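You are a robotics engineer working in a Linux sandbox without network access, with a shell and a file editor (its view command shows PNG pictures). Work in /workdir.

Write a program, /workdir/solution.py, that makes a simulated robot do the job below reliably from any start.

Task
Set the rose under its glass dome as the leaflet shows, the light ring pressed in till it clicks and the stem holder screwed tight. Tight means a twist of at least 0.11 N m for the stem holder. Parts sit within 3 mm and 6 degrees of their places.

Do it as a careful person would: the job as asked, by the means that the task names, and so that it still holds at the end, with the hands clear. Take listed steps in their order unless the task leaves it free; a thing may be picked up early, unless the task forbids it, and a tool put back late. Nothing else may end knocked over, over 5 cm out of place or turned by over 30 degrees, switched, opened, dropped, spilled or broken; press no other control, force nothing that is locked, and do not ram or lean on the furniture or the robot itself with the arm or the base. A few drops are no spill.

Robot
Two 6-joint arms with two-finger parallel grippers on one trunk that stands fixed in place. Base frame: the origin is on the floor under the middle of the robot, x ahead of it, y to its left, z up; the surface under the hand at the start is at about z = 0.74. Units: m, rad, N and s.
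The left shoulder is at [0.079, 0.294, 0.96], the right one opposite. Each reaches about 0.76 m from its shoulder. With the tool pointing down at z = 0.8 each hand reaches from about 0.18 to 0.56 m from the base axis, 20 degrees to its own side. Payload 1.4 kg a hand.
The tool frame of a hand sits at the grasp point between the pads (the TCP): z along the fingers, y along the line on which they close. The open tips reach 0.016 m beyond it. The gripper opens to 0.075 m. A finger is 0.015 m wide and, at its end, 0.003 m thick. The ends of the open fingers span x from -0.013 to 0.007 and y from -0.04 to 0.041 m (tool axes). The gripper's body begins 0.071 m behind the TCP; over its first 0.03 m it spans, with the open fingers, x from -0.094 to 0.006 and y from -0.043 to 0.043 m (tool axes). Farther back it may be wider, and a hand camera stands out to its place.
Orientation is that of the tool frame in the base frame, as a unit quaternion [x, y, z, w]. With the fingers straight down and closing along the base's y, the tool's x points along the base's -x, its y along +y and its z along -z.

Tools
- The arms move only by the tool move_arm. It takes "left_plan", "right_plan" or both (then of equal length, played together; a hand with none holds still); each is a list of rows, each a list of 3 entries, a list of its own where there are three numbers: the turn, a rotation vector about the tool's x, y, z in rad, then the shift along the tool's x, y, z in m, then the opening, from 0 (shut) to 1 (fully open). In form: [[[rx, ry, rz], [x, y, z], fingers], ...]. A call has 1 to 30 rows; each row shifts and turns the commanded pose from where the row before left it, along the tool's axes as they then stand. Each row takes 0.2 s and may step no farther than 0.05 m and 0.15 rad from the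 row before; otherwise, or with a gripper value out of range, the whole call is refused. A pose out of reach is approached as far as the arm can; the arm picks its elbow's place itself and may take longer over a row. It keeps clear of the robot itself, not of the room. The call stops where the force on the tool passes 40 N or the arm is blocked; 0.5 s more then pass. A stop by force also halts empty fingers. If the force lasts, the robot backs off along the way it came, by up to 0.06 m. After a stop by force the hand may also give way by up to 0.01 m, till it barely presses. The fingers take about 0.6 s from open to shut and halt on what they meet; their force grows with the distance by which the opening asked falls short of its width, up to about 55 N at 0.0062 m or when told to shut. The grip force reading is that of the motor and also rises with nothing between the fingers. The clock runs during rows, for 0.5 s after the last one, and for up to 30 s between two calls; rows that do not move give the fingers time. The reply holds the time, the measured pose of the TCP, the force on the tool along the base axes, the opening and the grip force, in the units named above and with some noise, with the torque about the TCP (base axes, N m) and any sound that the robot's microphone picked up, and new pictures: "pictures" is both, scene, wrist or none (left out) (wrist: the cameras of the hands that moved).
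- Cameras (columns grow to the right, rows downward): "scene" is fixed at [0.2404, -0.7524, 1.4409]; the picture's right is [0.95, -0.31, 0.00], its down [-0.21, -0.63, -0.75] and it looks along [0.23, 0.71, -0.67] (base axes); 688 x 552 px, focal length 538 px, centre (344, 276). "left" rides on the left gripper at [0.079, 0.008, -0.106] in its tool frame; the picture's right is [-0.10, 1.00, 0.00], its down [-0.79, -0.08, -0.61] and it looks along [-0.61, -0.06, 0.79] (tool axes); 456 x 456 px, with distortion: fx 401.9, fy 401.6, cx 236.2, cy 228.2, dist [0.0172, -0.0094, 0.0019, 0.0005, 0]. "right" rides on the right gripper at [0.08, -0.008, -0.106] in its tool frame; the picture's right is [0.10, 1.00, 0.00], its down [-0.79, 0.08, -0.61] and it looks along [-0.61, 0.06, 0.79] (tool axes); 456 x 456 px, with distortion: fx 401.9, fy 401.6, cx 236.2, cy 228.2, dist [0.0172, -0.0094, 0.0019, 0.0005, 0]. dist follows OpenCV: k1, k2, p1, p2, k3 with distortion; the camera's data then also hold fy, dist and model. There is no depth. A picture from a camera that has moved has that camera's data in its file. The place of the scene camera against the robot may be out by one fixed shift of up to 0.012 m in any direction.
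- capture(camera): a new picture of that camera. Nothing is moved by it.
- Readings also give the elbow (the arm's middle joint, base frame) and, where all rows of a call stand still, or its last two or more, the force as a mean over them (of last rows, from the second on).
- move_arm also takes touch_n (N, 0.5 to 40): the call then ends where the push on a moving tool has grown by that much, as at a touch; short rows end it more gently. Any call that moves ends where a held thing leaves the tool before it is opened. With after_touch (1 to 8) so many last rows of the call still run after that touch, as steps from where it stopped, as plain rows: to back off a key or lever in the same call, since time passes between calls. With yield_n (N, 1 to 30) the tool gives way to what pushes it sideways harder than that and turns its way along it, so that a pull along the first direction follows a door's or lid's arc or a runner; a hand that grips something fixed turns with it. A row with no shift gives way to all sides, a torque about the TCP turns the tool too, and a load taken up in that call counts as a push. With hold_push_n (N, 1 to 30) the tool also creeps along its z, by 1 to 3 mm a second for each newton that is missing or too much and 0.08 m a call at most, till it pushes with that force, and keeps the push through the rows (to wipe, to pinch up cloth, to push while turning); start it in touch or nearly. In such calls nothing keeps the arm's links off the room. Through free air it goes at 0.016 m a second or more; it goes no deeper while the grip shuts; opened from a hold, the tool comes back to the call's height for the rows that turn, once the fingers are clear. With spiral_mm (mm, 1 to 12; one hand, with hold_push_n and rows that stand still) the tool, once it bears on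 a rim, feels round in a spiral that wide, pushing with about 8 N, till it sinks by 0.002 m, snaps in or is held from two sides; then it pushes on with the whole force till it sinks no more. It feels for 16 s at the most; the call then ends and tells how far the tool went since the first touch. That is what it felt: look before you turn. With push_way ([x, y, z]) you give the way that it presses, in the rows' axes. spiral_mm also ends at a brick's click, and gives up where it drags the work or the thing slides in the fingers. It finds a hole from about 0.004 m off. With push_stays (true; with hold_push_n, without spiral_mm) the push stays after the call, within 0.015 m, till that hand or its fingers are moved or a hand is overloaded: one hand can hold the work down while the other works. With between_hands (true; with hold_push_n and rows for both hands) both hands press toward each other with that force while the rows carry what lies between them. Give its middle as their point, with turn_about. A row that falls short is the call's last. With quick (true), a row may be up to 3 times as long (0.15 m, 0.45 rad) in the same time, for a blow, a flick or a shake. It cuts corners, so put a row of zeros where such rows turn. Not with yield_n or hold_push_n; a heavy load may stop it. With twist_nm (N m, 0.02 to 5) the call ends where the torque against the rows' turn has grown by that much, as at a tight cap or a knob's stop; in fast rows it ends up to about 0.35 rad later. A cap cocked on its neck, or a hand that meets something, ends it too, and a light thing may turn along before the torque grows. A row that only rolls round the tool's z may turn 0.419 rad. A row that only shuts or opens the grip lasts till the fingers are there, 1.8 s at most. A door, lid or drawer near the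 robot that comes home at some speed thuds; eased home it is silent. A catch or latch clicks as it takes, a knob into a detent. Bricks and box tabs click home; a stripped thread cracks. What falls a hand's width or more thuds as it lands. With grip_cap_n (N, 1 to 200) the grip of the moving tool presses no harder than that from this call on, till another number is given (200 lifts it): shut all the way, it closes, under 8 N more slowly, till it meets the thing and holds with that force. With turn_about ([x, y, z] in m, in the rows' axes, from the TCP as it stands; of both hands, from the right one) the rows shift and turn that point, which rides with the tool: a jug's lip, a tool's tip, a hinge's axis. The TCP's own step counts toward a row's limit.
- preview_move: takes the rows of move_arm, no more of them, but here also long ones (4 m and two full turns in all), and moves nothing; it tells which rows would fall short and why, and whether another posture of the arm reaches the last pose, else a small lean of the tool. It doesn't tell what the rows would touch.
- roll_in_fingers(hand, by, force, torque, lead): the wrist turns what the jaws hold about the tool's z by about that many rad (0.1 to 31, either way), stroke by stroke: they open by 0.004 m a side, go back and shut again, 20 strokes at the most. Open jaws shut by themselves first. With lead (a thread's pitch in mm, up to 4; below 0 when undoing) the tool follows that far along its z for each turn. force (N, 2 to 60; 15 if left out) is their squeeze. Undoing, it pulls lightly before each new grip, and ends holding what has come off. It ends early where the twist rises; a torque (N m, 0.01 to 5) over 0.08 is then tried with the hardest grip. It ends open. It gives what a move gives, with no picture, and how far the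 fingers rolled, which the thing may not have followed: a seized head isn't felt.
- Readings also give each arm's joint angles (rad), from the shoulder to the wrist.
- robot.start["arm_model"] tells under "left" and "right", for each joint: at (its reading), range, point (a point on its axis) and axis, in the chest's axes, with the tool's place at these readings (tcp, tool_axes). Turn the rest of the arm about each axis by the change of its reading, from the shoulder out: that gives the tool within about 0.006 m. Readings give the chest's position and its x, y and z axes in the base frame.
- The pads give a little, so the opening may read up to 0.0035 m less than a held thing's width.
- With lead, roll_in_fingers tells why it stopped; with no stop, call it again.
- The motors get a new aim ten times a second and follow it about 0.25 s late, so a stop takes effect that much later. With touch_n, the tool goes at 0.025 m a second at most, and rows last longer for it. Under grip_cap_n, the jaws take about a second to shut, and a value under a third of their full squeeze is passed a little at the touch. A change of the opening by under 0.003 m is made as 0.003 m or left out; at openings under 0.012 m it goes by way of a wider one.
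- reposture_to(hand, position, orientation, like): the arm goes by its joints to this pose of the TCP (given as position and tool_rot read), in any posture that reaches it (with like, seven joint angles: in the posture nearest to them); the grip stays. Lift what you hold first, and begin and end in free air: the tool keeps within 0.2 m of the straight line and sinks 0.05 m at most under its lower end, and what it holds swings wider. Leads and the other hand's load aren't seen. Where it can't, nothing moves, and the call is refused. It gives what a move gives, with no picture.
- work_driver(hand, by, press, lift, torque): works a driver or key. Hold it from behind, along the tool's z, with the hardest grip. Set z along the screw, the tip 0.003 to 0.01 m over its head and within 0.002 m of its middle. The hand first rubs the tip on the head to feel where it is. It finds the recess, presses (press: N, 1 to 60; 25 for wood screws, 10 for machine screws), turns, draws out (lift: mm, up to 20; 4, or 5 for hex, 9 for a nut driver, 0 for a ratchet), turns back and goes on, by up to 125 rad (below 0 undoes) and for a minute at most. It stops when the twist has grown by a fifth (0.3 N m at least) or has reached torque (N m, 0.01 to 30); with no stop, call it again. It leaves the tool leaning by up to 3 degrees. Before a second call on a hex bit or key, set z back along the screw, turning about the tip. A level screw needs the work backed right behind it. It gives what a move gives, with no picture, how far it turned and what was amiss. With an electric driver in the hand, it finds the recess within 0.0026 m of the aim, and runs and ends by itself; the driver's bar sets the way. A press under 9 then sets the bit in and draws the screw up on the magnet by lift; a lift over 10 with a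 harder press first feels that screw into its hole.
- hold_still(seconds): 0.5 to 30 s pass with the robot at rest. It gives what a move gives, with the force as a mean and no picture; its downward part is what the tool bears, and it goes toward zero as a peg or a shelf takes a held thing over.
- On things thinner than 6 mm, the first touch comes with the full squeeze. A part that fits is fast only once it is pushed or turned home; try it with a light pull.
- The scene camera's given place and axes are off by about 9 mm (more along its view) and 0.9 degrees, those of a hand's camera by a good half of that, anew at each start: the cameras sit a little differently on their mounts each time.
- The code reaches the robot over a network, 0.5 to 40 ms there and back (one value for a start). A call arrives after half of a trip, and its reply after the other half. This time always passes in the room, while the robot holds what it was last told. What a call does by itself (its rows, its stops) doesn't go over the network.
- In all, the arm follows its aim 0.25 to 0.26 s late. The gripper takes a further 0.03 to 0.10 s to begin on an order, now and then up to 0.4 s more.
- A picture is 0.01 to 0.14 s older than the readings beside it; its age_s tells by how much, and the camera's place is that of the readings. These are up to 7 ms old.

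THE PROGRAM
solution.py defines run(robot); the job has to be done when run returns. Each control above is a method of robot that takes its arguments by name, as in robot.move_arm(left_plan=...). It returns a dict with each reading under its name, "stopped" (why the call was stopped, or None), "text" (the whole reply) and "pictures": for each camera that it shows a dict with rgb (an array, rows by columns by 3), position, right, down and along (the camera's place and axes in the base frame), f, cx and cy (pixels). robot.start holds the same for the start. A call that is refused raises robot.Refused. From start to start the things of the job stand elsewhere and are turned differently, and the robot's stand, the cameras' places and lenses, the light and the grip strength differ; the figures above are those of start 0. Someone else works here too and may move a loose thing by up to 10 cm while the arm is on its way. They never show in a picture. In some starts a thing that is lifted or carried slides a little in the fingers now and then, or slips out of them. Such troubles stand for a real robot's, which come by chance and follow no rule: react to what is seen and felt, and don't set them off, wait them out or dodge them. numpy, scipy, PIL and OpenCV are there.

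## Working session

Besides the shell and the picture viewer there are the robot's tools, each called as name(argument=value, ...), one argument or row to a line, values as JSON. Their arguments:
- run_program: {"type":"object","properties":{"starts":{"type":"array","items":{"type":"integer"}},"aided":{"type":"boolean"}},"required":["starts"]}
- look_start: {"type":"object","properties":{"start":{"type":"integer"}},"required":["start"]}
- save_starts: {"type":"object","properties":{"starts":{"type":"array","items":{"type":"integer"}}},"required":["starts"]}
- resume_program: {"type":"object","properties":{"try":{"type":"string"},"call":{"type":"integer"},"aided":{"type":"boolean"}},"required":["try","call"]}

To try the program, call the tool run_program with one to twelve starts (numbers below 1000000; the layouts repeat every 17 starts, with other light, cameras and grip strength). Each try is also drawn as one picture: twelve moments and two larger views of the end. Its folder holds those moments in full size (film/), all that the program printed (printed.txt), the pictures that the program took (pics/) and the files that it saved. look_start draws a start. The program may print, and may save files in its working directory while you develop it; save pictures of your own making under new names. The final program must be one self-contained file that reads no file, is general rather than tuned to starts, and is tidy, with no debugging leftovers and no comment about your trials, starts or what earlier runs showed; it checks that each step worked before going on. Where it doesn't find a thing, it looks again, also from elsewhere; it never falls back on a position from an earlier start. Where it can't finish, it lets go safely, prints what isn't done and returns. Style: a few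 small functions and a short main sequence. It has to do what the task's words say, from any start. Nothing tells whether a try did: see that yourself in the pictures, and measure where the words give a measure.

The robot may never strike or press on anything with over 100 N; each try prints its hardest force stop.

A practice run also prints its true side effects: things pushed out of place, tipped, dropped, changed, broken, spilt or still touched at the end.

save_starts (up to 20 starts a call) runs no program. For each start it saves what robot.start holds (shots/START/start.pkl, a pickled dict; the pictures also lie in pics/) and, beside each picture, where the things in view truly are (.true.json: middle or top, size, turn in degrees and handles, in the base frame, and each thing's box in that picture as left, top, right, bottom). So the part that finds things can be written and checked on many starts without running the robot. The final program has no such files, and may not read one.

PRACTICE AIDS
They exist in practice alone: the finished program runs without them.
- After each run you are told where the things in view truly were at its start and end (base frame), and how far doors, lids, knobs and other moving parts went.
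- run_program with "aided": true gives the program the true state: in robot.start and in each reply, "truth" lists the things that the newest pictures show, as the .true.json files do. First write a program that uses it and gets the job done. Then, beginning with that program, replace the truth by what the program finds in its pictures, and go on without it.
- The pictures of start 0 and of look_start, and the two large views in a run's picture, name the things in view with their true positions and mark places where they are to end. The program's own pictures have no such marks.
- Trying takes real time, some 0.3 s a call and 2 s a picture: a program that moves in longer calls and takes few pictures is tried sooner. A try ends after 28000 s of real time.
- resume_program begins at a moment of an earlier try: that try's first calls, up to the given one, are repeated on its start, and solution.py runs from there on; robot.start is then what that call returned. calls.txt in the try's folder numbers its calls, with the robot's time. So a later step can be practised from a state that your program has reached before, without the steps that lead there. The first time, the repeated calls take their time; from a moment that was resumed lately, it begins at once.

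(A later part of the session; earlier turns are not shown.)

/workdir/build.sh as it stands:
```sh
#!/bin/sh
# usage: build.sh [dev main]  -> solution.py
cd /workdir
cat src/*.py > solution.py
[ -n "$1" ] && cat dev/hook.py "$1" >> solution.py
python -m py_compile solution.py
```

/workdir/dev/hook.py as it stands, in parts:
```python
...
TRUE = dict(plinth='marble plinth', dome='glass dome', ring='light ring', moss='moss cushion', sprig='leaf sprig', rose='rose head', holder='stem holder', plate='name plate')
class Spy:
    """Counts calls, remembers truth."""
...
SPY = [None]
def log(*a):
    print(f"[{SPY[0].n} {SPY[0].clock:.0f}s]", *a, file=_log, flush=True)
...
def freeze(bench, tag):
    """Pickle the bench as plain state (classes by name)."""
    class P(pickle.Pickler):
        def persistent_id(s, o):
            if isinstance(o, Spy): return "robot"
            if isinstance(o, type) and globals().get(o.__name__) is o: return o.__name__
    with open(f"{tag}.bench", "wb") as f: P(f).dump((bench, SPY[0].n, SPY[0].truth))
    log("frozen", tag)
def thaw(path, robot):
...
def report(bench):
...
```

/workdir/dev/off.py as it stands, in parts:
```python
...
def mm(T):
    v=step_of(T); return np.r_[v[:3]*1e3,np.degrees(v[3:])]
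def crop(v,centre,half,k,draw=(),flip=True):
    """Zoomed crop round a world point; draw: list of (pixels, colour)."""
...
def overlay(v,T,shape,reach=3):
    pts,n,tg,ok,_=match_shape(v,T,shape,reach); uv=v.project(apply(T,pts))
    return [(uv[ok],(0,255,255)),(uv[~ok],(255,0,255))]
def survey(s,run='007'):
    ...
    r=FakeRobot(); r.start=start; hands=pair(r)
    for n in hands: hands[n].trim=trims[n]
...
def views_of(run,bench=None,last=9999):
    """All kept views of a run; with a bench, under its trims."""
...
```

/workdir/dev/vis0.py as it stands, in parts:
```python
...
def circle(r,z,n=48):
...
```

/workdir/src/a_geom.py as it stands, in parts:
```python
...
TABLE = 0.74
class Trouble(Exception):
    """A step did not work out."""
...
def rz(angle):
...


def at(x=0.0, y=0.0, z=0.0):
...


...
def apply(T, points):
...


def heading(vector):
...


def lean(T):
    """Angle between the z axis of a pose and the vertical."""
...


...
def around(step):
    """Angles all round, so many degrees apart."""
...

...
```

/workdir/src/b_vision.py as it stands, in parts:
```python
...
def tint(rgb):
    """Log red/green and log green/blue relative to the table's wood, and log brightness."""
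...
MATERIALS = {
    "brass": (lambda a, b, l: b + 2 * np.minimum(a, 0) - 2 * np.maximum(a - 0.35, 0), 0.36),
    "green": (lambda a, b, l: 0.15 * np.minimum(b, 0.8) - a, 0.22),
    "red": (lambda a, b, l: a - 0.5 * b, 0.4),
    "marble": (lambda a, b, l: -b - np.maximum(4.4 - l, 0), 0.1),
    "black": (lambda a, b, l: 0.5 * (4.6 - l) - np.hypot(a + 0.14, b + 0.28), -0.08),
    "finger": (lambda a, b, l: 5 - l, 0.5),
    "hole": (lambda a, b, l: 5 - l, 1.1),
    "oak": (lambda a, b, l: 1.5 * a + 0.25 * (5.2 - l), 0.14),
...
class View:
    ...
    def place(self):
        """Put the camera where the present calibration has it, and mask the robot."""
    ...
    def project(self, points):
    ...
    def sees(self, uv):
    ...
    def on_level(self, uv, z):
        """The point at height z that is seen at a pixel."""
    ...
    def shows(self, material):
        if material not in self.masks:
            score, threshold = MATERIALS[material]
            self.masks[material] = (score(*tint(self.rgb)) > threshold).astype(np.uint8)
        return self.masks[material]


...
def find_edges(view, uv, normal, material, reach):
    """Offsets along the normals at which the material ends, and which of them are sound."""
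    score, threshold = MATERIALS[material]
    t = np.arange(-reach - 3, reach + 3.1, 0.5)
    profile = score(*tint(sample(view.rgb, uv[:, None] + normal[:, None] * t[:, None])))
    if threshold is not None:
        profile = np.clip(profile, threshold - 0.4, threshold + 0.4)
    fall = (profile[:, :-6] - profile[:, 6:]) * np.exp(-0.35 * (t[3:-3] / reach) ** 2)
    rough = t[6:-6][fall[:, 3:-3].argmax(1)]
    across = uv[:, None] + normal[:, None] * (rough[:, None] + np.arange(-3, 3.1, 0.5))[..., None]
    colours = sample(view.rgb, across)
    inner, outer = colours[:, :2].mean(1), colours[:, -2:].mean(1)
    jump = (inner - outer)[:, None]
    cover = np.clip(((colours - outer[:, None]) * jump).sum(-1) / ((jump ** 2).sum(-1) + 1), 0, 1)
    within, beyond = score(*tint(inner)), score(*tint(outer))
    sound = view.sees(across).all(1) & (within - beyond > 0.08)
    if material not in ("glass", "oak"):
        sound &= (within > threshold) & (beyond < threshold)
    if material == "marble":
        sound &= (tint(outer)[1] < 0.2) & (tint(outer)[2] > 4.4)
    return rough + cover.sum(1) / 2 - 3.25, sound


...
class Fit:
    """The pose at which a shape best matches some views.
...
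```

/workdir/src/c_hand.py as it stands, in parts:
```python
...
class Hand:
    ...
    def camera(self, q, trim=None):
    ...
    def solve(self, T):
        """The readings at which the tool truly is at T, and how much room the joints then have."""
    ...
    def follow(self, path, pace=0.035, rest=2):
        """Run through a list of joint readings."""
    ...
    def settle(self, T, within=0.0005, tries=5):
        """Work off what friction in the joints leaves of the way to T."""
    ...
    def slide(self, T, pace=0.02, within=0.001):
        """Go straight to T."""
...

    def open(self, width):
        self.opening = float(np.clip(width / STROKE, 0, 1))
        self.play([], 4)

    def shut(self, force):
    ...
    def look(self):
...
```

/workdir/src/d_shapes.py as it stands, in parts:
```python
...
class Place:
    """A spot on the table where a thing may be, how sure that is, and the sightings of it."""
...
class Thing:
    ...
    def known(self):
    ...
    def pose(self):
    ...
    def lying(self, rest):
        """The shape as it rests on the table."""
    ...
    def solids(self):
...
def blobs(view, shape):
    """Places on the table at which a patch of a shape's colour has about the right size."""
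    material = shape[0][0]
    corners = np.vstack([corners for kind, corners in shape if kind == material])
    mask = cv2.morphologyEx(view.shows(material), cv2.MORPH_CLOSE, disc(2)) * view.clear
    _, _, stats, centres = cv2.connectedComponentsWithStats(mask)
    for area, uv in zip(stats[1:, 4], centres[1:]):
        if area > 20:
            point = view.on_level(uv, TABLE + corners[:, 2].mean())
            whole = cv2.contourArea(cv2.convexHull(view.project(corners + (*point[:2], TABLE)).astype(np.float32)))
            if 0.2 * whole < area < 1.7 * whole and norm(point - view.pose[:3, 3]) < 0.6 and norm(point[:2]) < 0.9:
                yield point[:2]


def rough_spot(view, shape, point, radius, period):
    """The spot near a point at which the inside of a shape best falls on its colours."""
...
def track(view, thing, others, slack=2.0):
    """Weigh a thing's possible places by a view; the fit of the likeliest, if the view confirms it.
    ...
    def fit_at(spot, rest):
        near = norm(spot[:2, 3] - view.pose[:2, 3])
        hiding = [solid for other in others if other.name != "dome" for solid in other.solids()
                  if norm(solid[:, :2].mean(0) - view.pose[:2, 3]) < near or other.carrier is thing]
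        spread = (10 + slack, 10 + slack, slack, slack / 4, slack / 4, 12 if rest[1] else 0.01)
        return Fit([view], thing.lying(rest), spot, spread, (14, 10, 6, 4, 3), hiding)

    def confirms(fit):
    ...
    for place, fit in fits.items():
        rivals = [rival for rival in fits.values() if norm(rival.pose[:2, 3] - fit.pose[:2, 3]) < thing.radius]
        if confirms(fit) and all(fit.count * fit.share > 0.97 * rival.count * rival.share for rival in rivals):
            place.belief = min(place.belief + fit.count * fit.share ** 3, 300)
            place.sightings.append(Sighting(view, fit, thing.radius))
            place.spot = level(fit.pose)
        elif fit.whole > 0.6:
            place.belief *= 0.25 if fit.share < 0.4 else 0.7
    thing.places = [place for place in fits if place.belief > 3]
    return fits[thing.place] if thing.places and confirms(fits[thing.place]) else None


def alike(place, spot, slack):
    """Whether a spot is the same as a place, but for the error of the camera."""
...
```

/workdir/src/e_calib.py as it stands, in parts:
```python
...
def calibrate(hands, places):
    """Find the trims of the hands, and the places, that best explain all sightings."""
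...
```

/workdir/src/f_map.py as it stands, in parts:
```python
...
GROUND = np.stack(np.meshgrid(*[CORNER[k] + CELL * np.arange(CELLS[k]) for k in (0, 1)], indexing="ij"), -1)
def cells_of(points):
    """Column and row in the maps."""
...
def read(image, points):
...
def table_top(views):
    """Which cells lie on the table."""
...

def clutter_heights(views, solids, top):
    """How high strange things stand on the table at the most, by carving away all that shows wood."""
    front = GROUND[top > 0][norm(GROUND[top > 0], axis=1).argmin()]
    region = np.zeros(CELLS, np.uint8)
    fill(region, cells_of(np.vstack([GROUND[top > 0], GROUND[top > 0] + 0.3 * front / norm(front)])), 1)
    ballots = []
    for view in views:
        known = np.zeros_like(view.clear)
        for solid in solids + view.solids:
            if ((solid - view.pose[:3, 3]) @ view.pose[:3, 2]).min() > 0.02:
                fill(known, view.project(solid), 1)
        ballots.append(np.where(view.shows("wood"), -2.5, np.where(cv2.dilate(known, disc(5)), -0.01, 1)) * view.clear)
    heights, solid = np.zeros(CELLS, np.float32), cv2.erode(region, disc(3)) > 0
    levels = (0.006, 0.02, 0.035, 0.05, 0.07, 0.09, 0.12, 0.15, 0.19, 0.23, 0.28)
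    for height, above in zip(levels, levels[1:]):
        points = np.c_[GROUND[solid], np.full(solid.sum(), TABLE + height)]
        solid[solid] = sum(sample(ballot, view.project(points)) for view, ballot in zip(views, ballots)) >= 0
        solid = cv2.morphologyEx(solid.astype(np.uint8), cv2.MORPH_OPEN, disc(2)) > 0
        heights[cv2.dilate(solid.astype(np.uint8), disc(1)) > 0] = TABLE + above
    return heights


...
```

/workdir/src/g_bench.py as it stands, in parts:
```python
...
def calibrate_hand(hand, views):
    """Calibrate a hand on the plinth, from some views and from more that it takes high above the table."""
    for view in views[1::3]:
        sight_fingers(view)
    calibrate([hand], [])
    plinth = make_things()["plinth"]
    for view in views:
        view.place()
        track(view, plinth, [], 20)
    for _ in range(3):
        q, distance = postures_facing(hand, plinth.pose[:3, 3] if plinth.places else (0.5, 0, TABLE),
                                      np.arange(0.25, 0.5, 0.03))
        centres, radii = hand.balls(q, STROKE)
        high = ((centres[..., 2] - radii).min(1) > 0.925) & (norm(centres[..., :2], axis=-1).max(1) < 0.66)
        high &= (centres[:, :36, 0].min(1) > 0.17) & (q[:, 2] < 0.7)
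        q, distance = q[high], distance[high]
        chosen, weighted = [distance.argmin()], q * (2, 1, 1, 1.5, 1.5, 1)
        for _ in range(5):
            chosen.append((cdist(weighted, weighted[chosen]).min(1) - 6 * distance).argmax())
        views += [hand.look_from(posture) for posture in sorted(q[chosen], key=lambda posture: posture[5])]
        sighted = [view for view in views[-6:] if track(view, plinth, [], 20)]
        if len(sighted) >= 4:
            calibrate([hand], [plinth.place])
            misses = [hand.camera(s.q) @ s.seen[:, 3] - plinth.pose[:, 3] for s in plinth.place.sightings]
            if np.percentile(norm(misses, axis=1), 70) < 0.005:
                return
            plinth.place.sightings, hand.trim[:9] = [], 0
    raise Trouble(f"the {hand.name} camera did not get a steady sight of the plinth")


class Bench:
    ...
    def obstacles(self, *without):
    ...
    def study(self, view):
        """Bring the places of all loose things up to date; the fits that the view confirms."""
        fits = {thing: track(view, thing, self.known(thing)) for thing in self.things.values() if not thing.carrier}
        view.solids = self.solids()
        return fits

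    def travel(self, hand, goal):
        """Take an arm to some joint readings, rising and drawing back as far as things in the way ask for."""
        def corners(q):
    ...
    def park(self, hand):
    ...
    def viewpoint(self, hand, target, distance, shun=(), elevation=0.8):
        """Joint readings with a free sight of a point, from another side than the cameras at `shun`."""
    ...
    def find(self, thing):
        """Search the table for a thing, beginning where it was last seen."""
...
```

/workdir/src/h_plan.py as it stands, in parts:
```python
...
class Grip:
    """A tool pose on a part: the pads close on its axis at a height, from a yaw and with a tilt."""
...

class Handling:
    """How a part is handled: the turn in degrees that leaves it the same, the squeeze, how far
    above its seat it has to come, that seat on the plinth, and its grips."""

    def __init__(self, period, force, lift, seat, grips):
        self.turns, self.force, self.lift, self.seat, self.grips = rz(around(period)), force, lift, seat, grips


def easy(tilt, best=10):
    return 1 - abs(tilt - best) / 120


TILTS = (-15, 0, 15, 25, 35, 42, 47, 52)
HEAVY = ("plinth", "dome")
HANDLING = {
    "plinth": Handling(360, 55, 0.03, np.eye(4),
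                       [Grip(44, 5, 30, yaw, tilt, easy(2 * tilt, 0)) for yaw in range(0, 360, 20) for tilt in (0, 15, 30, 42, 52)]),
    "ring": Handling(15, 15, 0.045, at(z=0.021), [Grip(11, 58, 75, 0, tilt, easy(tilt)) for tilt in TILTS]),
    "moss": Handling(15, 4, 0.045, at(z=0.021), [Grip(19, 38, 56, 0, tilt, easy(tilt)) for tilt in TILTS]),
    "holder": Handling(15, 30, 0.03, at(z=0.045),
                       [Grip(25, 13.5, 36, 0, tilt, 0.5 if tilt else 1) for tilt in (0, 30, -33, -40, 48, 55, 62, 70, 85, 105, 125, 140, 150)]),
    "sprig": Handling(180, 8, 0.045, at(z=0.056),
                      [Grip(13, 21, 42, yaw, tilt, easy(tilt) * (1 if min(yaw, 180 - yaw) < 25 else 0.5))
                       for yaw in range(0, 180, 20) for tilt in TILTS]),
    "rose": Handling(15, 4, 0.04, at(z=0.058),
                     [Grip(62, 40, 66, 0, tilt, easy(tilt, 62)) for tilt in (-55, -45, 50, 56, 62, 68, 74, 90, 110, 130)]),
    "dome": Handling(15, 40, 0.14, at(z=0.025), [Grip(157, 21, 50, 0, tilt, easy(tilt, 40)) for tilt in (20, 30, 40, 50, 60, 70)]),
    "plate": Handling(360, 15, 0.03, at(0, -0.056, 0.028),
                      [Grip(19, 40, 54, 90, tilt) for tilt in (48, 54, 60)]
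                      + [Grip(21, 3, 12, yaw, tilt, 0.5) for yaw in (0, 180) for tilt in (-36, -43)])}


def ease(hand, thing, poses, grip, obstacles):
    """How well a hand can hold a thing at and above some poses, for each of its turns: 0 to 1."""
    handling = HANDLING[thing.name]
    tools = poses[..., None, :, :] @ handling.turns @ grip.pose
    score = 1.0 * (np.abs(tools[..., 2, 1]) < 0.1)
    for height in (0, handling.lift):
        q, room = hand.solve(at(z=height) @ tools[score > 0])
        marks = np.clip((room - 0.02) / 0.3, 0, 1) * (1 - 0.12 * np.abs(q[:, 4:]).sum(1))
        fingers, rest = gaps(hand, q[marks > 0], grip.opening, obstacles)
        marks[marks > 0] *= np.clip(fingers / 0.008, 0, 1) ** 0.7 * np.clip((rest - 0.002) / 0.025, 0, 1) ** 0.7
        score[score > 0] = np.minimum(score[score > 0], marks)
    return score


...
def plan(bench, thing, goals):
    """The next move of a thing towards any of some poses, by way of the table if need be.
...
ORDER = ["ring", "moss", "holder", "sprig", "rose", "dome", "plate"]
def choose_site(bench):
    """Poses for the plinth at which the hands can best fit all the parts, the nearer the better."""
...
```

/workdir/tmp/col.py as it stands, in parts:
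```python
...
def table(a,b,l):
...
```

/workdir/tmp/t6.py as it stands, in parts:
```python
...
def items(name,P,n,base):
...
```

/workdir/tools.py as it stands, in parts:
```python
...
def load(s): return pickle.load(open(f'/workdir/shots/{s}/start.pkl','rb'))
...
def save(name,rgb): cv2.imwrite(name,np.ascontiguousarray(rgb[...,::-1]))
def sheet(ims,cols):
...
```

```bash
cd /workdir && for s in 0 1 2 3 4 5 6 7 8 9 10 11; do sed "s/^/$s /" runs/010_start$s/log.txt | grep -v frozen | sed 's/(300\/0)//g' | cut -c1-200; done; cat > tmp/p7.py <<'E'
exec(open('/workdir/dev/off.py').read())
ims=[]
for s in range(12):
    b=thaw(f'/workdir/runs/010_start{s}/survey.bench',None); O=b.obstacles(); t0=time.time()
    im=cv2.applyColorMap(np.clip((O.layers[0]-.72)*850,0,255).astype(np.uint8),cv2.COLORMAP_JET)[...,::-1].copy(); im[O.layers[0]==0]=0; im[(O.layers[0]==0)&(b.top>0)]=200
    try:
        G,sc=choose_site(b); h,g,src,land,fin=plan(b,b.plinth,G)
        c=cells_of(land[:3,3]).astype(int); cv2.circle(im,tuple(map(int,c)),23,(255,0,255),1); cv2.circle(im,tuple(map(int,cells_of(apply(land,(0,-.056,0))))),3,(255,0,255),-1)
        print(s,len(G),'%.4f'%sc,h.name,fin,'move',mm(inv(b.plinth.pose)@land).round()[[0,1,5]],'%.0fs'%(time.time()-t0))
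    except Trouble as e: print(s,e)
    ims.append(im[::-1,::-1][40:270,70:430])
save('/workdir/tmp/a.png',sheet(ims,4))
E
python tmp/p7.py
```

```text
0 [79 170s]  plinth:-1,-1(300/300) dome:1,-3 ring:0,-3(105/0) moss:-1,-3 sprig:-1,-1 rose:1,-3(300/3) holder:-1,-3 plate:1,-4 rose b:0,-4(247/0)
1 [79 176s]  plinth:-3,-5 dome:-2,-5 ring:-5,-4 moss:-3,-3 sprig:-4,-2 rose:NONE holder:-5,-4(177/0) plate:-1,-5 rose b:-2,-6
1 [106 267s]  plinth:-5,-4 dome:-1,-3 ring:-7,1 moss:-3,0 sprig:-4,1 rose:-2,0(94/0) holder:-5,0 plate:-1,-5 rose b:0,-6
2 [79 170s]  plinth:-2,-1 dome:-5,-4 ring:-1,2(86/0) moss:-1,0 sprig:-2,0 rose:-3,1(120/43) holder:-1,0(223/0) plate:-4,0(174/0) rose b:-3,0(178/0)
3 [81 178s]  plinth:-3,1 dome:-7,-1(210/0) ring:-1,4(265/9) moss:-1,0 sprig:-1,2 rose:-6,3(162/13) holder:-2,0(99/0) plate:-6,0 rose b:-4,2
4 [79 178s]  plinth:-1,2(300/300) dome:-4,0 ring:1,1(286/0) moss:-2,4 sprig:-1,4 rose:-1,5(300/10) holder:1,3 plate:-4,1 rose b:-2,2(300/11)
5 [80 180s]  plinth:-1,-3 dome:-2,-5 ring:-1,-4(244/0) moss:0,-2 sprig:-1,-2 rose:-2,-5(191/9) holder:-1,-4 plate:-2,-5(294/0) rose block:NONE
5 [162 427s]  plinth:-2,-5(248/0) dome:-5,-9 ring:0,-3 moss:0,-2 sprig:1,-3 rose:0,-6(218/9) holder:1,-3 plate:1,-2 rose b:0,-4(77/0)
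6 [93 206s]  plinth:-3,0 dome:-1,-3 ring:-2,-1(275/9) moss:-1,2 sprig:-3,0 rose:-3,-2(300/10) holder:-3,1(255/0) plate:-1,-4(114/0) rose b:-1,-3
7 [80 173s]  plinth:-1,2 dome:-1,1 ring:-1,3 moss:-1,2 sprig:-1,4 rose:-1,2(292/0) holder:-1,0 plate:-1,1(219/0) rose b:-2,1
8 [79 172s]  plinth:0,-1 dome:1,-1 ring:0,-1(190/0) moss:0,-1 sprig:-1,-2 rose:0,-2(234/67) holder:-1,-1(232/0) plate:1,-1(300/8) rose b:1,-2(300/32)
9 [79 177s]  plinth:0,-1 dome:1,-3 ring:0,-2(213/0) moss:0,-1 sprig:-1,0 rose:-1,-3 holder:-1,-2 plate:1,-3 rose b:0,-3(285/0)
10 [80 173s]  plinth:2,-4 dome:1,-4 ring:NONE moss:1,-4 sprig:0,-3(221/0) rose:2,-5 holder:1,-1(213/0) plate:2,-5(300/11) rose b:1,-5
10 [92 218s]  plinth:2,-4 dome:1,-6 ring:3,-3(46/0) moss:2,-4 sprig:1,-3 rose:2,-5 holder:1,0(254/0) plate:2,-5(300/11) rose b:4,-7
11 [78 173s]  plinth:0,-1 dome:2,-2 ring:1,-2(132/0) moss:-1,0 sprig:0,0(280/0) rose:0,-3(170/5) holder:-1,0(210/0) plate:2,-4 rose block:NONE
11 [81 188s]  plinth:1,4 dome:2,-2 ring:0,2(153/0) moss:-1,0 sprig:0,0(280/0) rose:0,-3(170/5) holder:-1,0(210/0) plate:1,0 rose b:1,0(140/4)
0 no room for the plinth within reach
1 19 0.0081 right True move [-10.  -3. -15.] 1s
2 13 0.0059 right True move [ 32.  44. -60.] 1s
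3 27 0.0257 left True move [101.  61.  30.] 1s
4 3 0.0101 left True move [ 39. -46.  30.] 1s
5 7 0.0148 right True move [180. -53. -45.] 1s
6 20 0.0057 left True move [  6. -66. -15.] 1s
7 8 0.0192 right True move [-25. 281.  75.] 1s
8 no room for the plinth within reach
9 15 0.0017 left True move [ 15.  44. -90.] 1s
10 no room for the plinth within reach
11 1 0.0014 left True move [-57.   2. -90.] 1s
```

View /workdir/tmp/a.png

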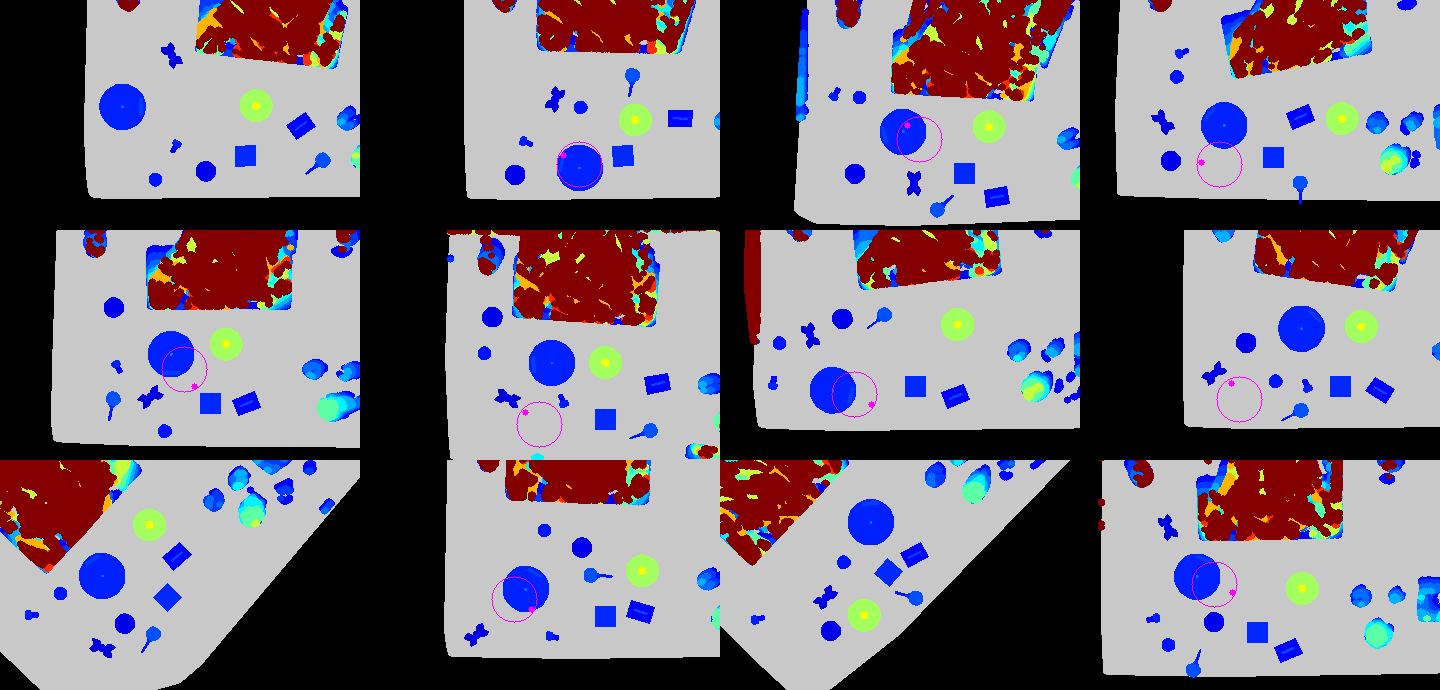

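```bash
cd /workdir
cat > tmp/p8.py <<'E'
exec(open('/workdir/dev/off.py').read())
st={}; bad={'ring':[],'rose block':[],'plate':[],'holder':[]}
for s in range(12):
    b=thaw(f'/workdir/runs/010_start{s}/survey.bench',None)
    for v in views_of(f'010_start{s}',b,80):
        for n,th in b.things.items():
            if norm(th.pose[:3,3]-v.pose[:3,3])>.5 or not v.sees(v.project(apply(th.pose,th.corners.mean(0))[None]))[0]: continue
            near=norm(th.pose[:2,3]-v.pose[:2,3])
            hid=[x for o in b.known(th) if o.name!='dome' for x in o.solids() if norm(x[:,:2].mean(0)-v.pose[:2,3])<near]
            sh=th.lying(th.place.rest); f=Fit([v],sh,th.place.spot,(12,12,2,.5,.5,12 if th.place.rest[1] else .01),(10,6,4,3),hid)
            if f.whole<.7: continue
            bl=any(norm(p-th.pose[:2,3])<th.radius for p in blobs(v,sh))
            st.setdefault(n,[]).append((f.share,f.count,bl))
            if n in bad and (f.share<.55 or not bl): bad[n].append(crop(v,apply(th.pose,th.corners.mean(0)),60,1.4,overlay(v,f.pose,sh)))
for n,a in st.items():
    a=np.array(a); print(n,len(a),'share',np.percentile(a[:,0],[10,25,50,75]),'count',np.percentile(a[:,1],[10,50]),'blob %.2f'%a[:,2].mean())
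save('/workdir/tmp/a.png',sheet([bad[n][k*len(bad[n])//8] for n in bad for k in range(8)],8))
E
python tmp/p8.py
```

```text
plinth 163 share [0.66 0.7  0.75 0.79] count [196.4 265. ] blob 0.97
sprig 73 share [0.88 0.91 0.95 0.97] count [60.4 76. ] blob 1.00
holder 106 share [0.77 0.91 0.97 1.  ] count [32. 45.] blob 1.00
moss 92 share [0.95 1.   1.   1.  ] count [45.  55.5] blob 1.00
rose 45 share [0.72 0.87 0.92 0.94] count [47.8 70. ] blob 0.29
plate 58 share [0.65 0.75 0.84 0.9 ] count [ 86.1 117. ] blob 0.71
dome 30 share [0.65 0.71 0.77 0.82] count [137.4 164.5] blob 1.00
rose block 75 share [0.63 0.71 0.8  0.87] count [63. 92.] blob 0.36
ring 78 share [0.52 0.67 0.72 0.76] count [38.7 50. ] blob 0.97
```

View /workdir/tmp/a.png

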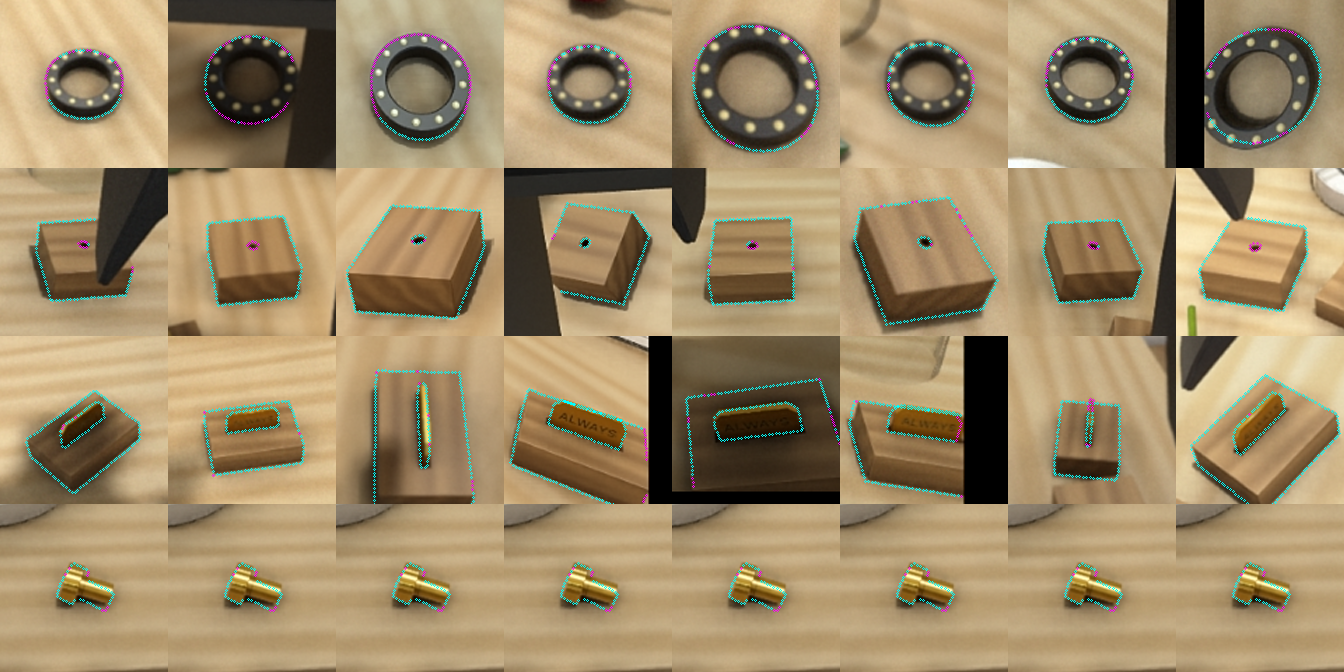

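```bash
cd /workdir && python - <<'E'
p='/workdir/src/b_vision.py'; s=open(p).read()
s=s.replace('''    if material not in ("glass", "oak"):
        sound &= (within > threshold) & (beyond < threshold)
''','''    if material in ("black", "oak", "hole"):
        sound &= within > threshold - 0.25
    elif material != "glass":
        sound &= (within > threshold) & (beyond < threshold)
''')
s=s.replace('''"hole": (lambda a, b, l: 5 - l, 1.1),''','''"hole": (lambda a, b, l: 5 - l, 0.7),''')
s=s.replace('''            self.masks[material] = (score(*tint(self.rgb)) > threshold).astype(np.uint8)
''','''            if material == "hole":
                ground = tint(cv2.medianBlur(np.clip(self.rgb, 0, 255).astype(np.uint8), 21).astype(np.float32))
                threshold = np.where(MATERIALS["oak"][0](*ground) > 0.03, score(*ground) + 0.5, np.inf)
            self.masks[material] = (score(*tint(self.rgb)) > threshold).astype(np.uint8)
''')
open(p,'w').write(s)
p='/workdir/src/d_shapes.py'; s=open(p).read()
s=s.replace('''        if area > 20:
            point = view.on_level(uv, TABLE + corners[:, 2].mean())
            whole = cv2.contourArea(cv2.convexHull(view.project(corners + (*point[:2], TABLE)).astype(np.float32)))
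            if 0.2 * whole < area < 1.7 * whole and norm(point - view.pose[:3, 3]) < 0.6 and norm(point[:2]) < 0.9:
                yield point[:2]
''','''        point = view.on_level(uv, TABLE + corners[:, 2].mean())
        if area > 10 and norm(point - view.pose[:3, 3]) < 0.6 and norm(point[:2]) < 0.9:
            outlines = view.project(apply(at(*point[:2], TABLE) @ rz(around(45)[:4]), corners)).astype(np.float32)
            areas = [cv2.contourArea(cv2.convexHull(points)) for points in outlines]
            if 0.2 * min(areas) < area < 1.7 * max(areas):
                yield point[:2]
''')
s=s.replace('''    thing.places = [place for place in fits if place.belief > 3]
''','''    ranked = sorted((place for place in fits if place.belief > 3), key=lambda place: -place.belief)
    thing.places = [place for k, place in enumerate(ranked)
                    if not any(better.rest is place.rest and alike(better, place.spot, 0) for better in ranked[:k])]
    if thing.known:
        thing.last_seen = thing.pose
''')
s=s.replace('''        spread = (10 + slack''','''        spread = (10 + slack''')
open(p,'w').write(s)
p='/workdir/src/f_map.py'; s=open(p).read()
s=s.replace('''def clutter_heights(''','''def backwards(top):
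    """The way from the table's front edge to its back."""
    front = GROUND[top > 0][norm(GROUND[top > 0], axis=1).argmin()]
    return front / norm(front)


def clutter_heights(''')
s=s.replace('''    front = GROUND[top > 0][norm(GROUND[top > 0], axis=1).argmin()]
    region =''','''    region =''').replace("0.3 * front / norm(front)","0.3 * backwards(top)")
open(p,'w').write(s)
p='/workdir/src/g_bench.py'; s=open(p).read()
s=s.replace('''        view.solids = self.solids()
        return fits
''','''        for place in self.things["plate"].places:
            if place.spot[:2, 1] @ backwards(self.top) < 0:
                place.spot = place.spot @ rz(np.pi)
        view.solids = self.solids()
''').replace('''the fits that the view confirms."""
        fits = {thing: track(view, thing, self.known(thing)) for thing in self.things.values() if not thing.carrier}
''','''the plate stands with its face to the front."""
        for thing in self.things.values():
            if not thing.carrier:
                track(view, thing, self.known(thing))
''')
s=s.replace('''        for view in views:
            view.place()
            self.study(view)
        calibrate(self.hands, [thing.place for thing in self.known()])
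        for view in views:
            view.place()
        self.top = table_top(views)
''','''        for view in views:
            view.place()
        self.top = table_top(views)
        for view in views:
            self.study(view)
        calibrate(self.hands, [thing.place for thing in self.known()])
        for view in views:
            view.place()
''')
open(p,'w').write(s)
E
sed -i 's/^save.*//' tmp/p8.py && python tmp/p8.py && cat > tmp/p9.py <<'E'
exec(open('/workdir/dev/off.py').read())
for s in range(12):
    b=thaw(f'/workdir/runs/010_start{s}/survey.bench',None); pl=b.things['plate']
    if pl.place.spot[:2,1]@backwards(b.top)<0: pl.place.spot=pl.place.spot@rz(np.pi)
    O=b.obstacles(*[b.things[n] for n in ORDER],b.plinth)
    print(s,[(np.array([ease(h,pl,pl.pose,g,O).max() for g in HANDLING['plate'].grips])*100).round().astype(int).tolist() for h in b.hands],end=' ')
    try:
        G,sc=choose_site(b); h,g,src,land,fin=plan(b,b.plinth,G)
        print(len(G),'%.4f'%sc,h.name,fin,'to',land[:2,3],np.degrees(heading(-land[:3,1])).round(),'move',mm(inv(b.plinth.pose)@land).round()[[0,1,5]])
    except Trouble as e: print(e)
E
python tmp/p9.py
```

```text
plinth 163 share [0.66 0.7  0.75 0.79] count [196.4 265. ] blob 0.97
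sprig 73 share [0.88 0.91 0.95 0.97] count [60.4 76. ] blob 1.00
holder 106 share [0.77 0.91 0.97 1.  ] count [32. 45.] blob 1.00
moss 92 share [0.95 1.   1.   1.  ] count [45.  55.5] blob 1.00
rose 45 share [0.72 0.87 0.92 0.94] count [47.8 70. ] blob 0.29
plate 58 share [0.65 0.75 0.84 0.9 ] count [ 86.1 117. ] blob 1.00
dome 30 share [0.65 0.71 0.77 0.82] count [137.4 164.5] blob 1.00
rose block 75 share [0.62 0.74 0.84 0.9 ] count [65.2 96. ] blob 0.99
ring 78 share [0.71 0.77 0.82 0.85] count [47.4 59.5] blob 0.97
0 [[0, 0, 0, 0, 0, 0, 0], [84, 61, 0, 0, 0, 0, 0]] 78 0.0149 left True to [0.49 0.18] -150.0 move [-53.  10. -60.]
1 [[0, 0, 0, 0, 0, 0, 0], [96, 69, 0, 0, 0, 74, 73]] 44 0.0180 right True to [ 0.41 -0.12] 136.0 move [-39. -11.  60.]
2 [[0, 0, 0, 0, 0, 0, 0], [0, 0, 0, 84, 84, 83, 68]] 11 0.0060 right True to [ 0.45 -0.06] 40.0 move [ 32.  44. -60.]
3 [[0, 0, 0, 0, 0, 0, 0], [99, 72, 0, 36, 0, 50, 9]] 113 0.1332 left True to [0.47 0.12] 172.0 move [ 30.   5. 120.]
4 [[0, 0, 0, 0, 0, 0, 0], [24, 5, 0, 82, 82, 42, 0]] 7 0.0104 left True to [0.49 0.28] -134.0 move [-260.    3.   45.]
5 [[0, 0, 0, 0, 0, 0, 0], [92, 67, 0, 0, 0, 75, 38]] 11 0.0480 left True to [0.47 0.06] 155.0 move [ -4. -97.  60.]
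6 [[0, 0, 0, 0, 0, 0, 0], [88, 44, 0, 80, 69, 56, 20]] 72 0.0171 left True to [0.38 0.22] -106.0 move [-19.  21.   0.]
7 [[0, 0, 0, 0, 0, 0, 0], [91, 51, 0, 75, 75, 45, 0]] 10 0.0575 right True to [0.36 0.06] -76.0 move [-25. 281. -30.]
8 [[0, 0, 0, 0, 0, 0, 0], [97, 70, 0, 0, 0, 0, 0]] 16 0.1340 left True to [0.49 0.24] -149.0 move [ 20.  17. 180.]
9 [[0, 0, 0, 0, 0, 0, 0], [92, 67, 0, 75, 64, 44, 0]] 35 0.0054 left True to [0.45 0.08] -119.0 move [ 15.  44. -90.]
10 [[0, 0, 0, 0, 0, 0, 0], [99, 72, 0, 0, 0, 0, 0]] 8 0.0046 left False to [0.51 0.33] -0.0 move [249. 162.  -2.]
11 [[0, 0, 0, 0, 0, 0, 0], [0, 0, 0, 75, 75, 85, 64]] 2 0.0012 left True to [0.49 0.14] -112.0 move [-57.   2. -90.]
```

```bash
cd /workdir && python - <<'E'
p='/workdir/src/h_plan.py'; s=open(p).read()
a=s.index('class Handling'); b=s.index('def ease(')
s=s[:a]+'''class Handling:
    """How a part is handled: the turn in degrees that leaves it the same, the squeeze, its seat on
    the plinth, the heights above that (mm) at which it is lined up, and its grips."""

    def __init__(self, period, force, seat, stages, grips):
        self.turns, self.force, self.seat, self.grips = rz(around(period)), force, seat, grips
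        self.stages = np.array(stages) / 1000
        self.lift = max(self.stages[0], 0.03)


def easy(tilt, best=10):
    return 1 - abs(tilt - best) / 120


TILTS = (-15, 0, 15, 25, 35, 42, 47, 52)
HEAVY = ("plinth", "dome")
HANDLING = {
    "plinth": Handling(360, 55, None, (30,),
                       [Grip(44, 5, 30, yaw, tilt, easy(2 * tilt, 0)) for yaw in range(0, 360, 20) for tilt in (0, 15, 30, 42, 52)]),
    "ring": Handling(15, 15, at(z=0.021), (45, 11), [Grip(11, 58, 75, 0, tilt, easy(tilt)) for tilt in TILTS]),
    "moss": Handling(15, 4, at(z=0.021), (47, 37), [Grip(19, 38, 56, 0, tilt, easy(tilt)) for tilt in TILTS]),
    "holder": Handling(15, 30, at(z=0.045), (25, 13),
                       [Grip(25, 13.5, 36, 0, tilt, 0.5 if tilt else 1) for tilt in (0, 30, -33, -40, 48, 55, 62, 70, 85, 105, 125, 140, 150)]),
    "sprig": Handling(180, 8, at(z=0.056), (40, 28),
                      [Grip(13, 21, 42, yaw, tilt, easy(tilt) * (1 if min(yaw, 180 - yaw) < 25 else 0.5))
                       for yaw in range(0, 180, 20) for tilt in TILTS]),
    "rose": Handling(15, 4, at(z=0.058), (40, 26),
                     [Grip(62, 40, 66, 0, tilt, easy(tilt, 62)) for tilt in (-55, -45, 50, 56, 62, 68, 74, 90, 110, 130)]),
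    "dome": Handling(15, 40, at(z=0.025), (135, 60, 8), [Grip(157, 21, 50, 0, tilt, easy(tilt, 40)) for tilt in (20, 30, 40, 50, 60, 70)]),
    "plate": Handling(360, 15, at(0, -0.056, 0.028), (25, 12),
                      [Grip(19, 40, 54, 90, tilt) for tilt in (48, 54)]
                      + [Grip(21, 3, 12, yaw, tilt, 0.5) for yaw in (0, 180) for tilt in (-36, -43)])}


'''+s[b:]
open(p,'w').write(s)
p='/workdir/src/c_hand.py'; s=open(p).read()
s=s.replace('''    def open(self, width):''','''    def lower(self, T, push=0.002):
        """Go down to T in small steps, steering by the readings, until the tool is there or has
        fallen `push` behind. Gives the height that is left."""
        def posture(height):
            return self.solve(at(z=height) @ T)[0]

        height, behind = self.pose[2, 3] - T[2, 3], 0
        while height > 0.0003 and behind < push:
            step = np.clip(height / 3, 0.001, 0.003)
            self.follow([self.aim + 0.7 * (posture(height) - self.q) + posture(height - step) - posture(height)], rest=1)
            sunk = height - (self.pose[2, 3] - T[2, 3])
            height, behind = height - sunk, (behind + step - sunk) * (sunk < 0.5 * step)
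            trace(self, T, step)
        return height

    def open(self, width):''')
open(p,'w').write(s)
E
cat > src/i_work.py <<'E'
# ---------------------------------------------------------------- handling the parts

def measure(views, thing, guess, spread, extra=(), behind=()):
    """Fit a thing near a guess; the spread is along and about the base's axes."""
    frame = at(*apply(guess, thing.corners.mean(0)))
    shape = [(material, apply(inv(frame) @ guess, corners)) for material, corners in thing.shape + list(extra)]
    fit = Fit(views, shape, frame, spread, (14, 10, 6, 4, 3, 3), behind)
    fit.pose = fit.pose @ inv(frame) @ guess
    return fit


def look_at_plinth(bench, hand, part):
    """A view whose camera is placed by the plinth and what is built on it."""
    plinth, view = bench.plinth, hand.look()
    built = [(material, apply(thing.offset, corners)) for thing in bench.known(part) if thing.carrier is plinth
             for material, corners in thing.shape if thing.name in ("ring", "holder")]
    hiding = [solid for thing in bench.known(plinth) if thing.carrier and thing.name in ("moss", "sprig", "rose", part.name)
              and thing.name != "dome" for solid in thing.solids()]
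    fit = measure([view], plinth, plinth.pose, (4, 4, 1.5, 0.3, 0.3, 2), built, hiding)
    note("plinth", view, fit, plinth.pose)
    view.pose, view.sure = plinth.pose @ inv(fit.pose) @ view.pose, fit.count > 60 and fit.share > 0.4
    return view


def check_hold(hand):
    thing = hand.load
    if abs(hand.width - thing.grip.width + 0.0015) > 0.004:
        thing.last_seen, thing.carrier, hand.load = thing.pose, None, None
        raise Trouble(f"the {thing.name} is not in the fingers")


def pick(bench, thing, hand, grip, source):
    """Come over a thing, make sure of where it is, and lift it."""
    handling = HANDLING[thing.name]
    bench.park(hand.other)
    hand.open(grip.opening)
    hover = at(z=0.035) @ source @ grip.pose
    bench.travel(hand, hand.solve(hover)[0])
    hand.settle(hover, 0.002)
    view = hand.look()
    stand = [] if thing.carrier else [(material, apply(inv(source) @ thing.place.spot, corners)) for material, corners in thing.stand]
    fit = measure([view], thing, source, (5, 5, 1, 0.3, 0.3, 5), stand)
    note(thing.name, view, fit, source)
    if fit.share < 0.5 or fit.count < 25 or norm((fit.pose - source) @ np.r_[thing.corners.mean(0), 1]) > 0.012:
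        bench.study(view)
        raise Trouble(f"the {thing.name} is not where it was seen")
    hand.slide(at(z=0.02) @ fit.pose @ grip.pose)
    hand.lower(fit.pose @ grip.pose)
    hand.shut(handling.force)
    offset = inv(hand.pose) @ fit.pose
    thing.offset = at(y=-(offset @ grip.pose)[1, 3]) @ offset
    thing.carrier, thing.grip, hand.load = hand, grip, thing
    thing.places = thing.places if thing.stand else []
    note_grip(hand)
    check_hold(hand)
    hand.slide(at(z=0.03 if thing.name != "dome" else 0.02) @ hand.pose, within=0.003)
    check_hold(hand)


def let_go(hand, rise):
    thing = hand.load
    hand.open(thing.grip.opening)
    thing.last_seen, thing.carrier, hand.load = thing.pose, None, None
    hand.slide(at(z=rise) @ hand.pose, within=0.004)


def set_down(bench, thing, landing):
    """Put what a hand holds on the table."""
    hand = thing.carrier
    bench.park(hand.other)
    bench.travel(hand, hand.solve(at(z=0.025) @ landing @ inv(thing.offset))[0])
    check_hold(hand)
    view = hand.look()
    fit = measure([view], thing, thing.pose, (2, 2, 2, 3, 3, 3))
    note(thing.name + " in hand", view, fit, thing.pose)
    if fit.count > 25:
        thing.offset = inv(hand.pose) @ fit.pose
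    hand.slide(at(z=0.012) @ landing @ inv(thing.offset))
    hand.lower(at(z=-0.001) @ landing @ inv(thing.offset), 0.008 if thing.name in HEAVY else 0.002)
    rest = min(thing.rests, key=lambda rest: abs(lean(rest[0]) - lean(landing)))
    spot = at(*apply(thing.pose, inv(rest[0])[:3, 3])) @ rz(heading(thing.pose[:3, 2] if rest[0][2, 2] < 0.5 else thing.pose[:3, 0]))
    let_go(hand, 0.035)
    thing.places = [Place(spot, rest, 45)]
    bench.study(hand.look())


def line_up(bench, part, hand):
    """Measure with both cameras where a held part is over the plinth."""
    views = [look_at_plinth(bench, each, part) for each in (hand, hand.other)]
    if not any(view.sure for view in views):
        bench.study(hand.other.look())
        raise Trouble("the plinth is not where it was seen")
    fit = measure(views, part, part.pose, (3, 3, 3, 3, 3, 3))
    for view in views: note(part.name + " held", view, fit, part.pose)
    if fit.count < 30:
        raise Trouble(f"the {part.name} is not seen in the fingers")
    part.offset = inv(hand.pose) @ fit.pose


def seat(bench, part, landing):
    """Lower what a hand holds into its seat, lining it up on the way."""
    hand, handling = part.carrier, HANDLING[part.name]
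    bench.park(hand.other)
    bench.travel(hand, hand.solve(at(z=handling.lift) @ landing @ inv(part.offset))[0])
    check_hold(hand)
    target = landing[:3, 3] + (0, 0, handling.stages[-1])
    bench.travel(hand.other, bench.viewpoint(hand.other, target, 0.22, [hand.camera(hand.q)[:3, 3]], 0.55))
    hand.settle(at(z=handling.lift) @ landing @ inv(part.offset))
    for height in handling.stages:
        if height < handling.lift:
            hand.lower(at(z=height) @ landing @ inv(part.offset))
        line_up(bench, part, hand)
        log("miss", mm(inv(landing) @ part.pose))
        hand.slide(at(z=height) @ landing @ inv(part.offset), within=0.0004)
        log("now ", mm(inv(landing) @ part.pose))
    left = hand.lower(at(z=-0.006) @ landing @ inv(part.offset))
    log("down", mm(inv(landing) @ part.pose))
    line_up(bench, part, hand)
    log("seen", mm(inv(landing) @ part.pose))


def bring(bench, thing, goals):
    """Get a thing into a hand that can take it to one of some poses; gives that pose."""
    for _ in range(8):
        bench.find(thing)
        hand, grip, source, landing, final = plan(bench, thing, goals)
        log("plan", thing.name, hand.name, mm(grip.pose)[2], np.degrees(np.pi - lean(grip.pose)).round(), landing[:3, 3], final)
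        if not hand.load:
            pick(bench, thing, hand, grip, source)
        elif final:
            return landing
        else:
            set_down(bench, thing, landing)
    raise Trouble(f"the {thing.name} could not be brought near")


E
cat >> dev/hook.py <<'E'
def note(what, view, fit, guess):
    d = np.r_[(fit.pose[:3, 3] - guess[:3, 3]) * 1e3, mm(fit.pose @ inv(guess))[3:]].round(1)
    log(f"  v{view.n} {view.hand.name[0]} {what}: {d} n={fit.count} s={fit.share:.2f} w={fit.whole:.2f}")
    pickle.dump((fit.pose, view.pose), open(f"f{view.n:04d}_{what.split()[0]}.pkl", "wb"))
def note_grip(hand):
    log("  grip", hand.load.name, "w %.1f" % (hand.width * 1e3), "F", hand.reply[hand.name + "_gripper_force"], "off", mm(hand.load.offset @ hand.load.grip.pose))
_trace = open("trace.txt", "a")
def trace(hand, T, step):
    print(SPY[0].n, "%.1f" % (step * 1e3), ((hand.pose[:3, 3] - T[:3, 3]) * 1e3).round(1), mm(hand.pose @ inv(T))[3:], np.array(hand.reply.get(hand.name + "_mean force", hand.force)).round(1), file=_trace, flush=True)
def true_rel(name):
    """Truth of a part in the plinth's frame."""
    T = SPY[0].truth
    if TRUE[name] not in T: return None
    p, t = T["marble plinth"], T[TRUE[name]]
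    c = apply(inv(at(*p["centre"][:2], TABLE) @ rz(radians(p["yaw"]))), np.array(t["centre"])) * 1e3
    return c.round(1), "yaw", (t["yaw"] - p["yaw"]) % 360, "tilt", t.get("tilt"), "z", np.round((np.array(t.get("foot_top_z", [0, 0])) - TABLE) * 1e3, 1)
def begin(robot, runs, tag):
    """The frozen bench that belongs to the moment at which a try was resumed."""
    robot = SPY[0] = Spy(robot); s = os.getcwd().split("start")[-1]
    bench = thaw(f"/workdir/runs/{runs}_start{s}/{tag}.bench", robot)
    for p in bench.things["plate"].places:
        if p.spot[:2, 1] @ backwards(bench.top) < 0: p.spot = p.spot @ rz(np.pi)
    return bench
E
cat > dev/exp6.py <<'E'
def run(robot):
    bench = begin(robot, "010", "survey"); pl = bench.plinth
    try:
        G, sc = choose_site(bench)
        set_down(bench, pl, bring(bench, pl, G)); report(bench); freeze(bench, "plinth")
        ring = bench.things["ring"]
        landing = bring(bench, ring, pl.pose[None] @ HANDLING["ring"].seat); hand = ring.carrier
        seat(bench, ring, landing); log(true_rel("ring"))
        let_go(hand, .03); hand.other.look(); hand.look(); log(true_rel("ring")); freeze(bench, "ring")
    except Trouble as e: log("TROUBLE", e)
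    except Exception: log(traceback.format_exc())
E
./build.sh dev/exp6.py; tail -1 runs/010_start9/calls.txt
```

```text
79 176.9 s capture
```

resume_program(
  try="010_start9",
  call=79,
  aided=true,
)

```text
start 9: the program ran to its end; ended at 337 s after 121 calls; force stops 0; side effects: none; picture: runs/011_start9/film.png
truly, at the start (base frame, m): marble plinth middle [0.481, 0.042, 0.767], turned 60.0 degrees; moss cushion middle [0.657, -0.014, 0.752], turned -132.0 degrees; leaf sprig middle [0.344, 0.189, 0.747], turned -49.0 degrees; rose head middle [0.522, -0.173, 0.761], turned 177.0 degrees; glass dome middle [0.535, -0.306, 0.822], turned -18.0 degrees; name plate middle [0.413, -0.3, 0.765], turned -108.0 degrees; light ring middle [0.606, -0.126, 0.746], turned 77.0 degrees; stem holder middle [0.339, -0.038, 0.751], turned -102.0 degrees; rose block middle [0.4, -0.195, 0.755], turned -90.0 degrees; plate block middle [0.413, -0.3, 0.75], turned -108.0 degrees
truly, at the end (base frame, m): marble plinth middle [0.453, 0.075, 0.767], turned -30.0 degrees; moss cushion middle [0.657, -0.014, 0.752], turned -132.0 degrees; leaf sprig middle [0.344, 0.189, 0.747], turned -49.0 degrees; rose head middle [0.522, -0.173, 0.761], turned 177.0 degrees; glass dome middle [0.535, -0.306, 0.822], turned -18.0 degrees; name plate middle [0.413, -0.3, 0.765], turned -108.0 degrees; light ring middle [0.453, 0.075, 0.772], turned 127.0 degrees; stem holder middle [0.339, -0.038, 0.751], turned -102.0 degrees; rose block middle [0.4, -0.195, 0.755], turned -90.0 degrees; plate block middle [0.413, -0.3, 0.75], turned -108.0 degrees; leaflet middle [0.844, -0.117, 0.873], turned -92.0 degrees; ribbon reel middle [0.88, 0.155,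 0.754], turned -90.0 degrees
```

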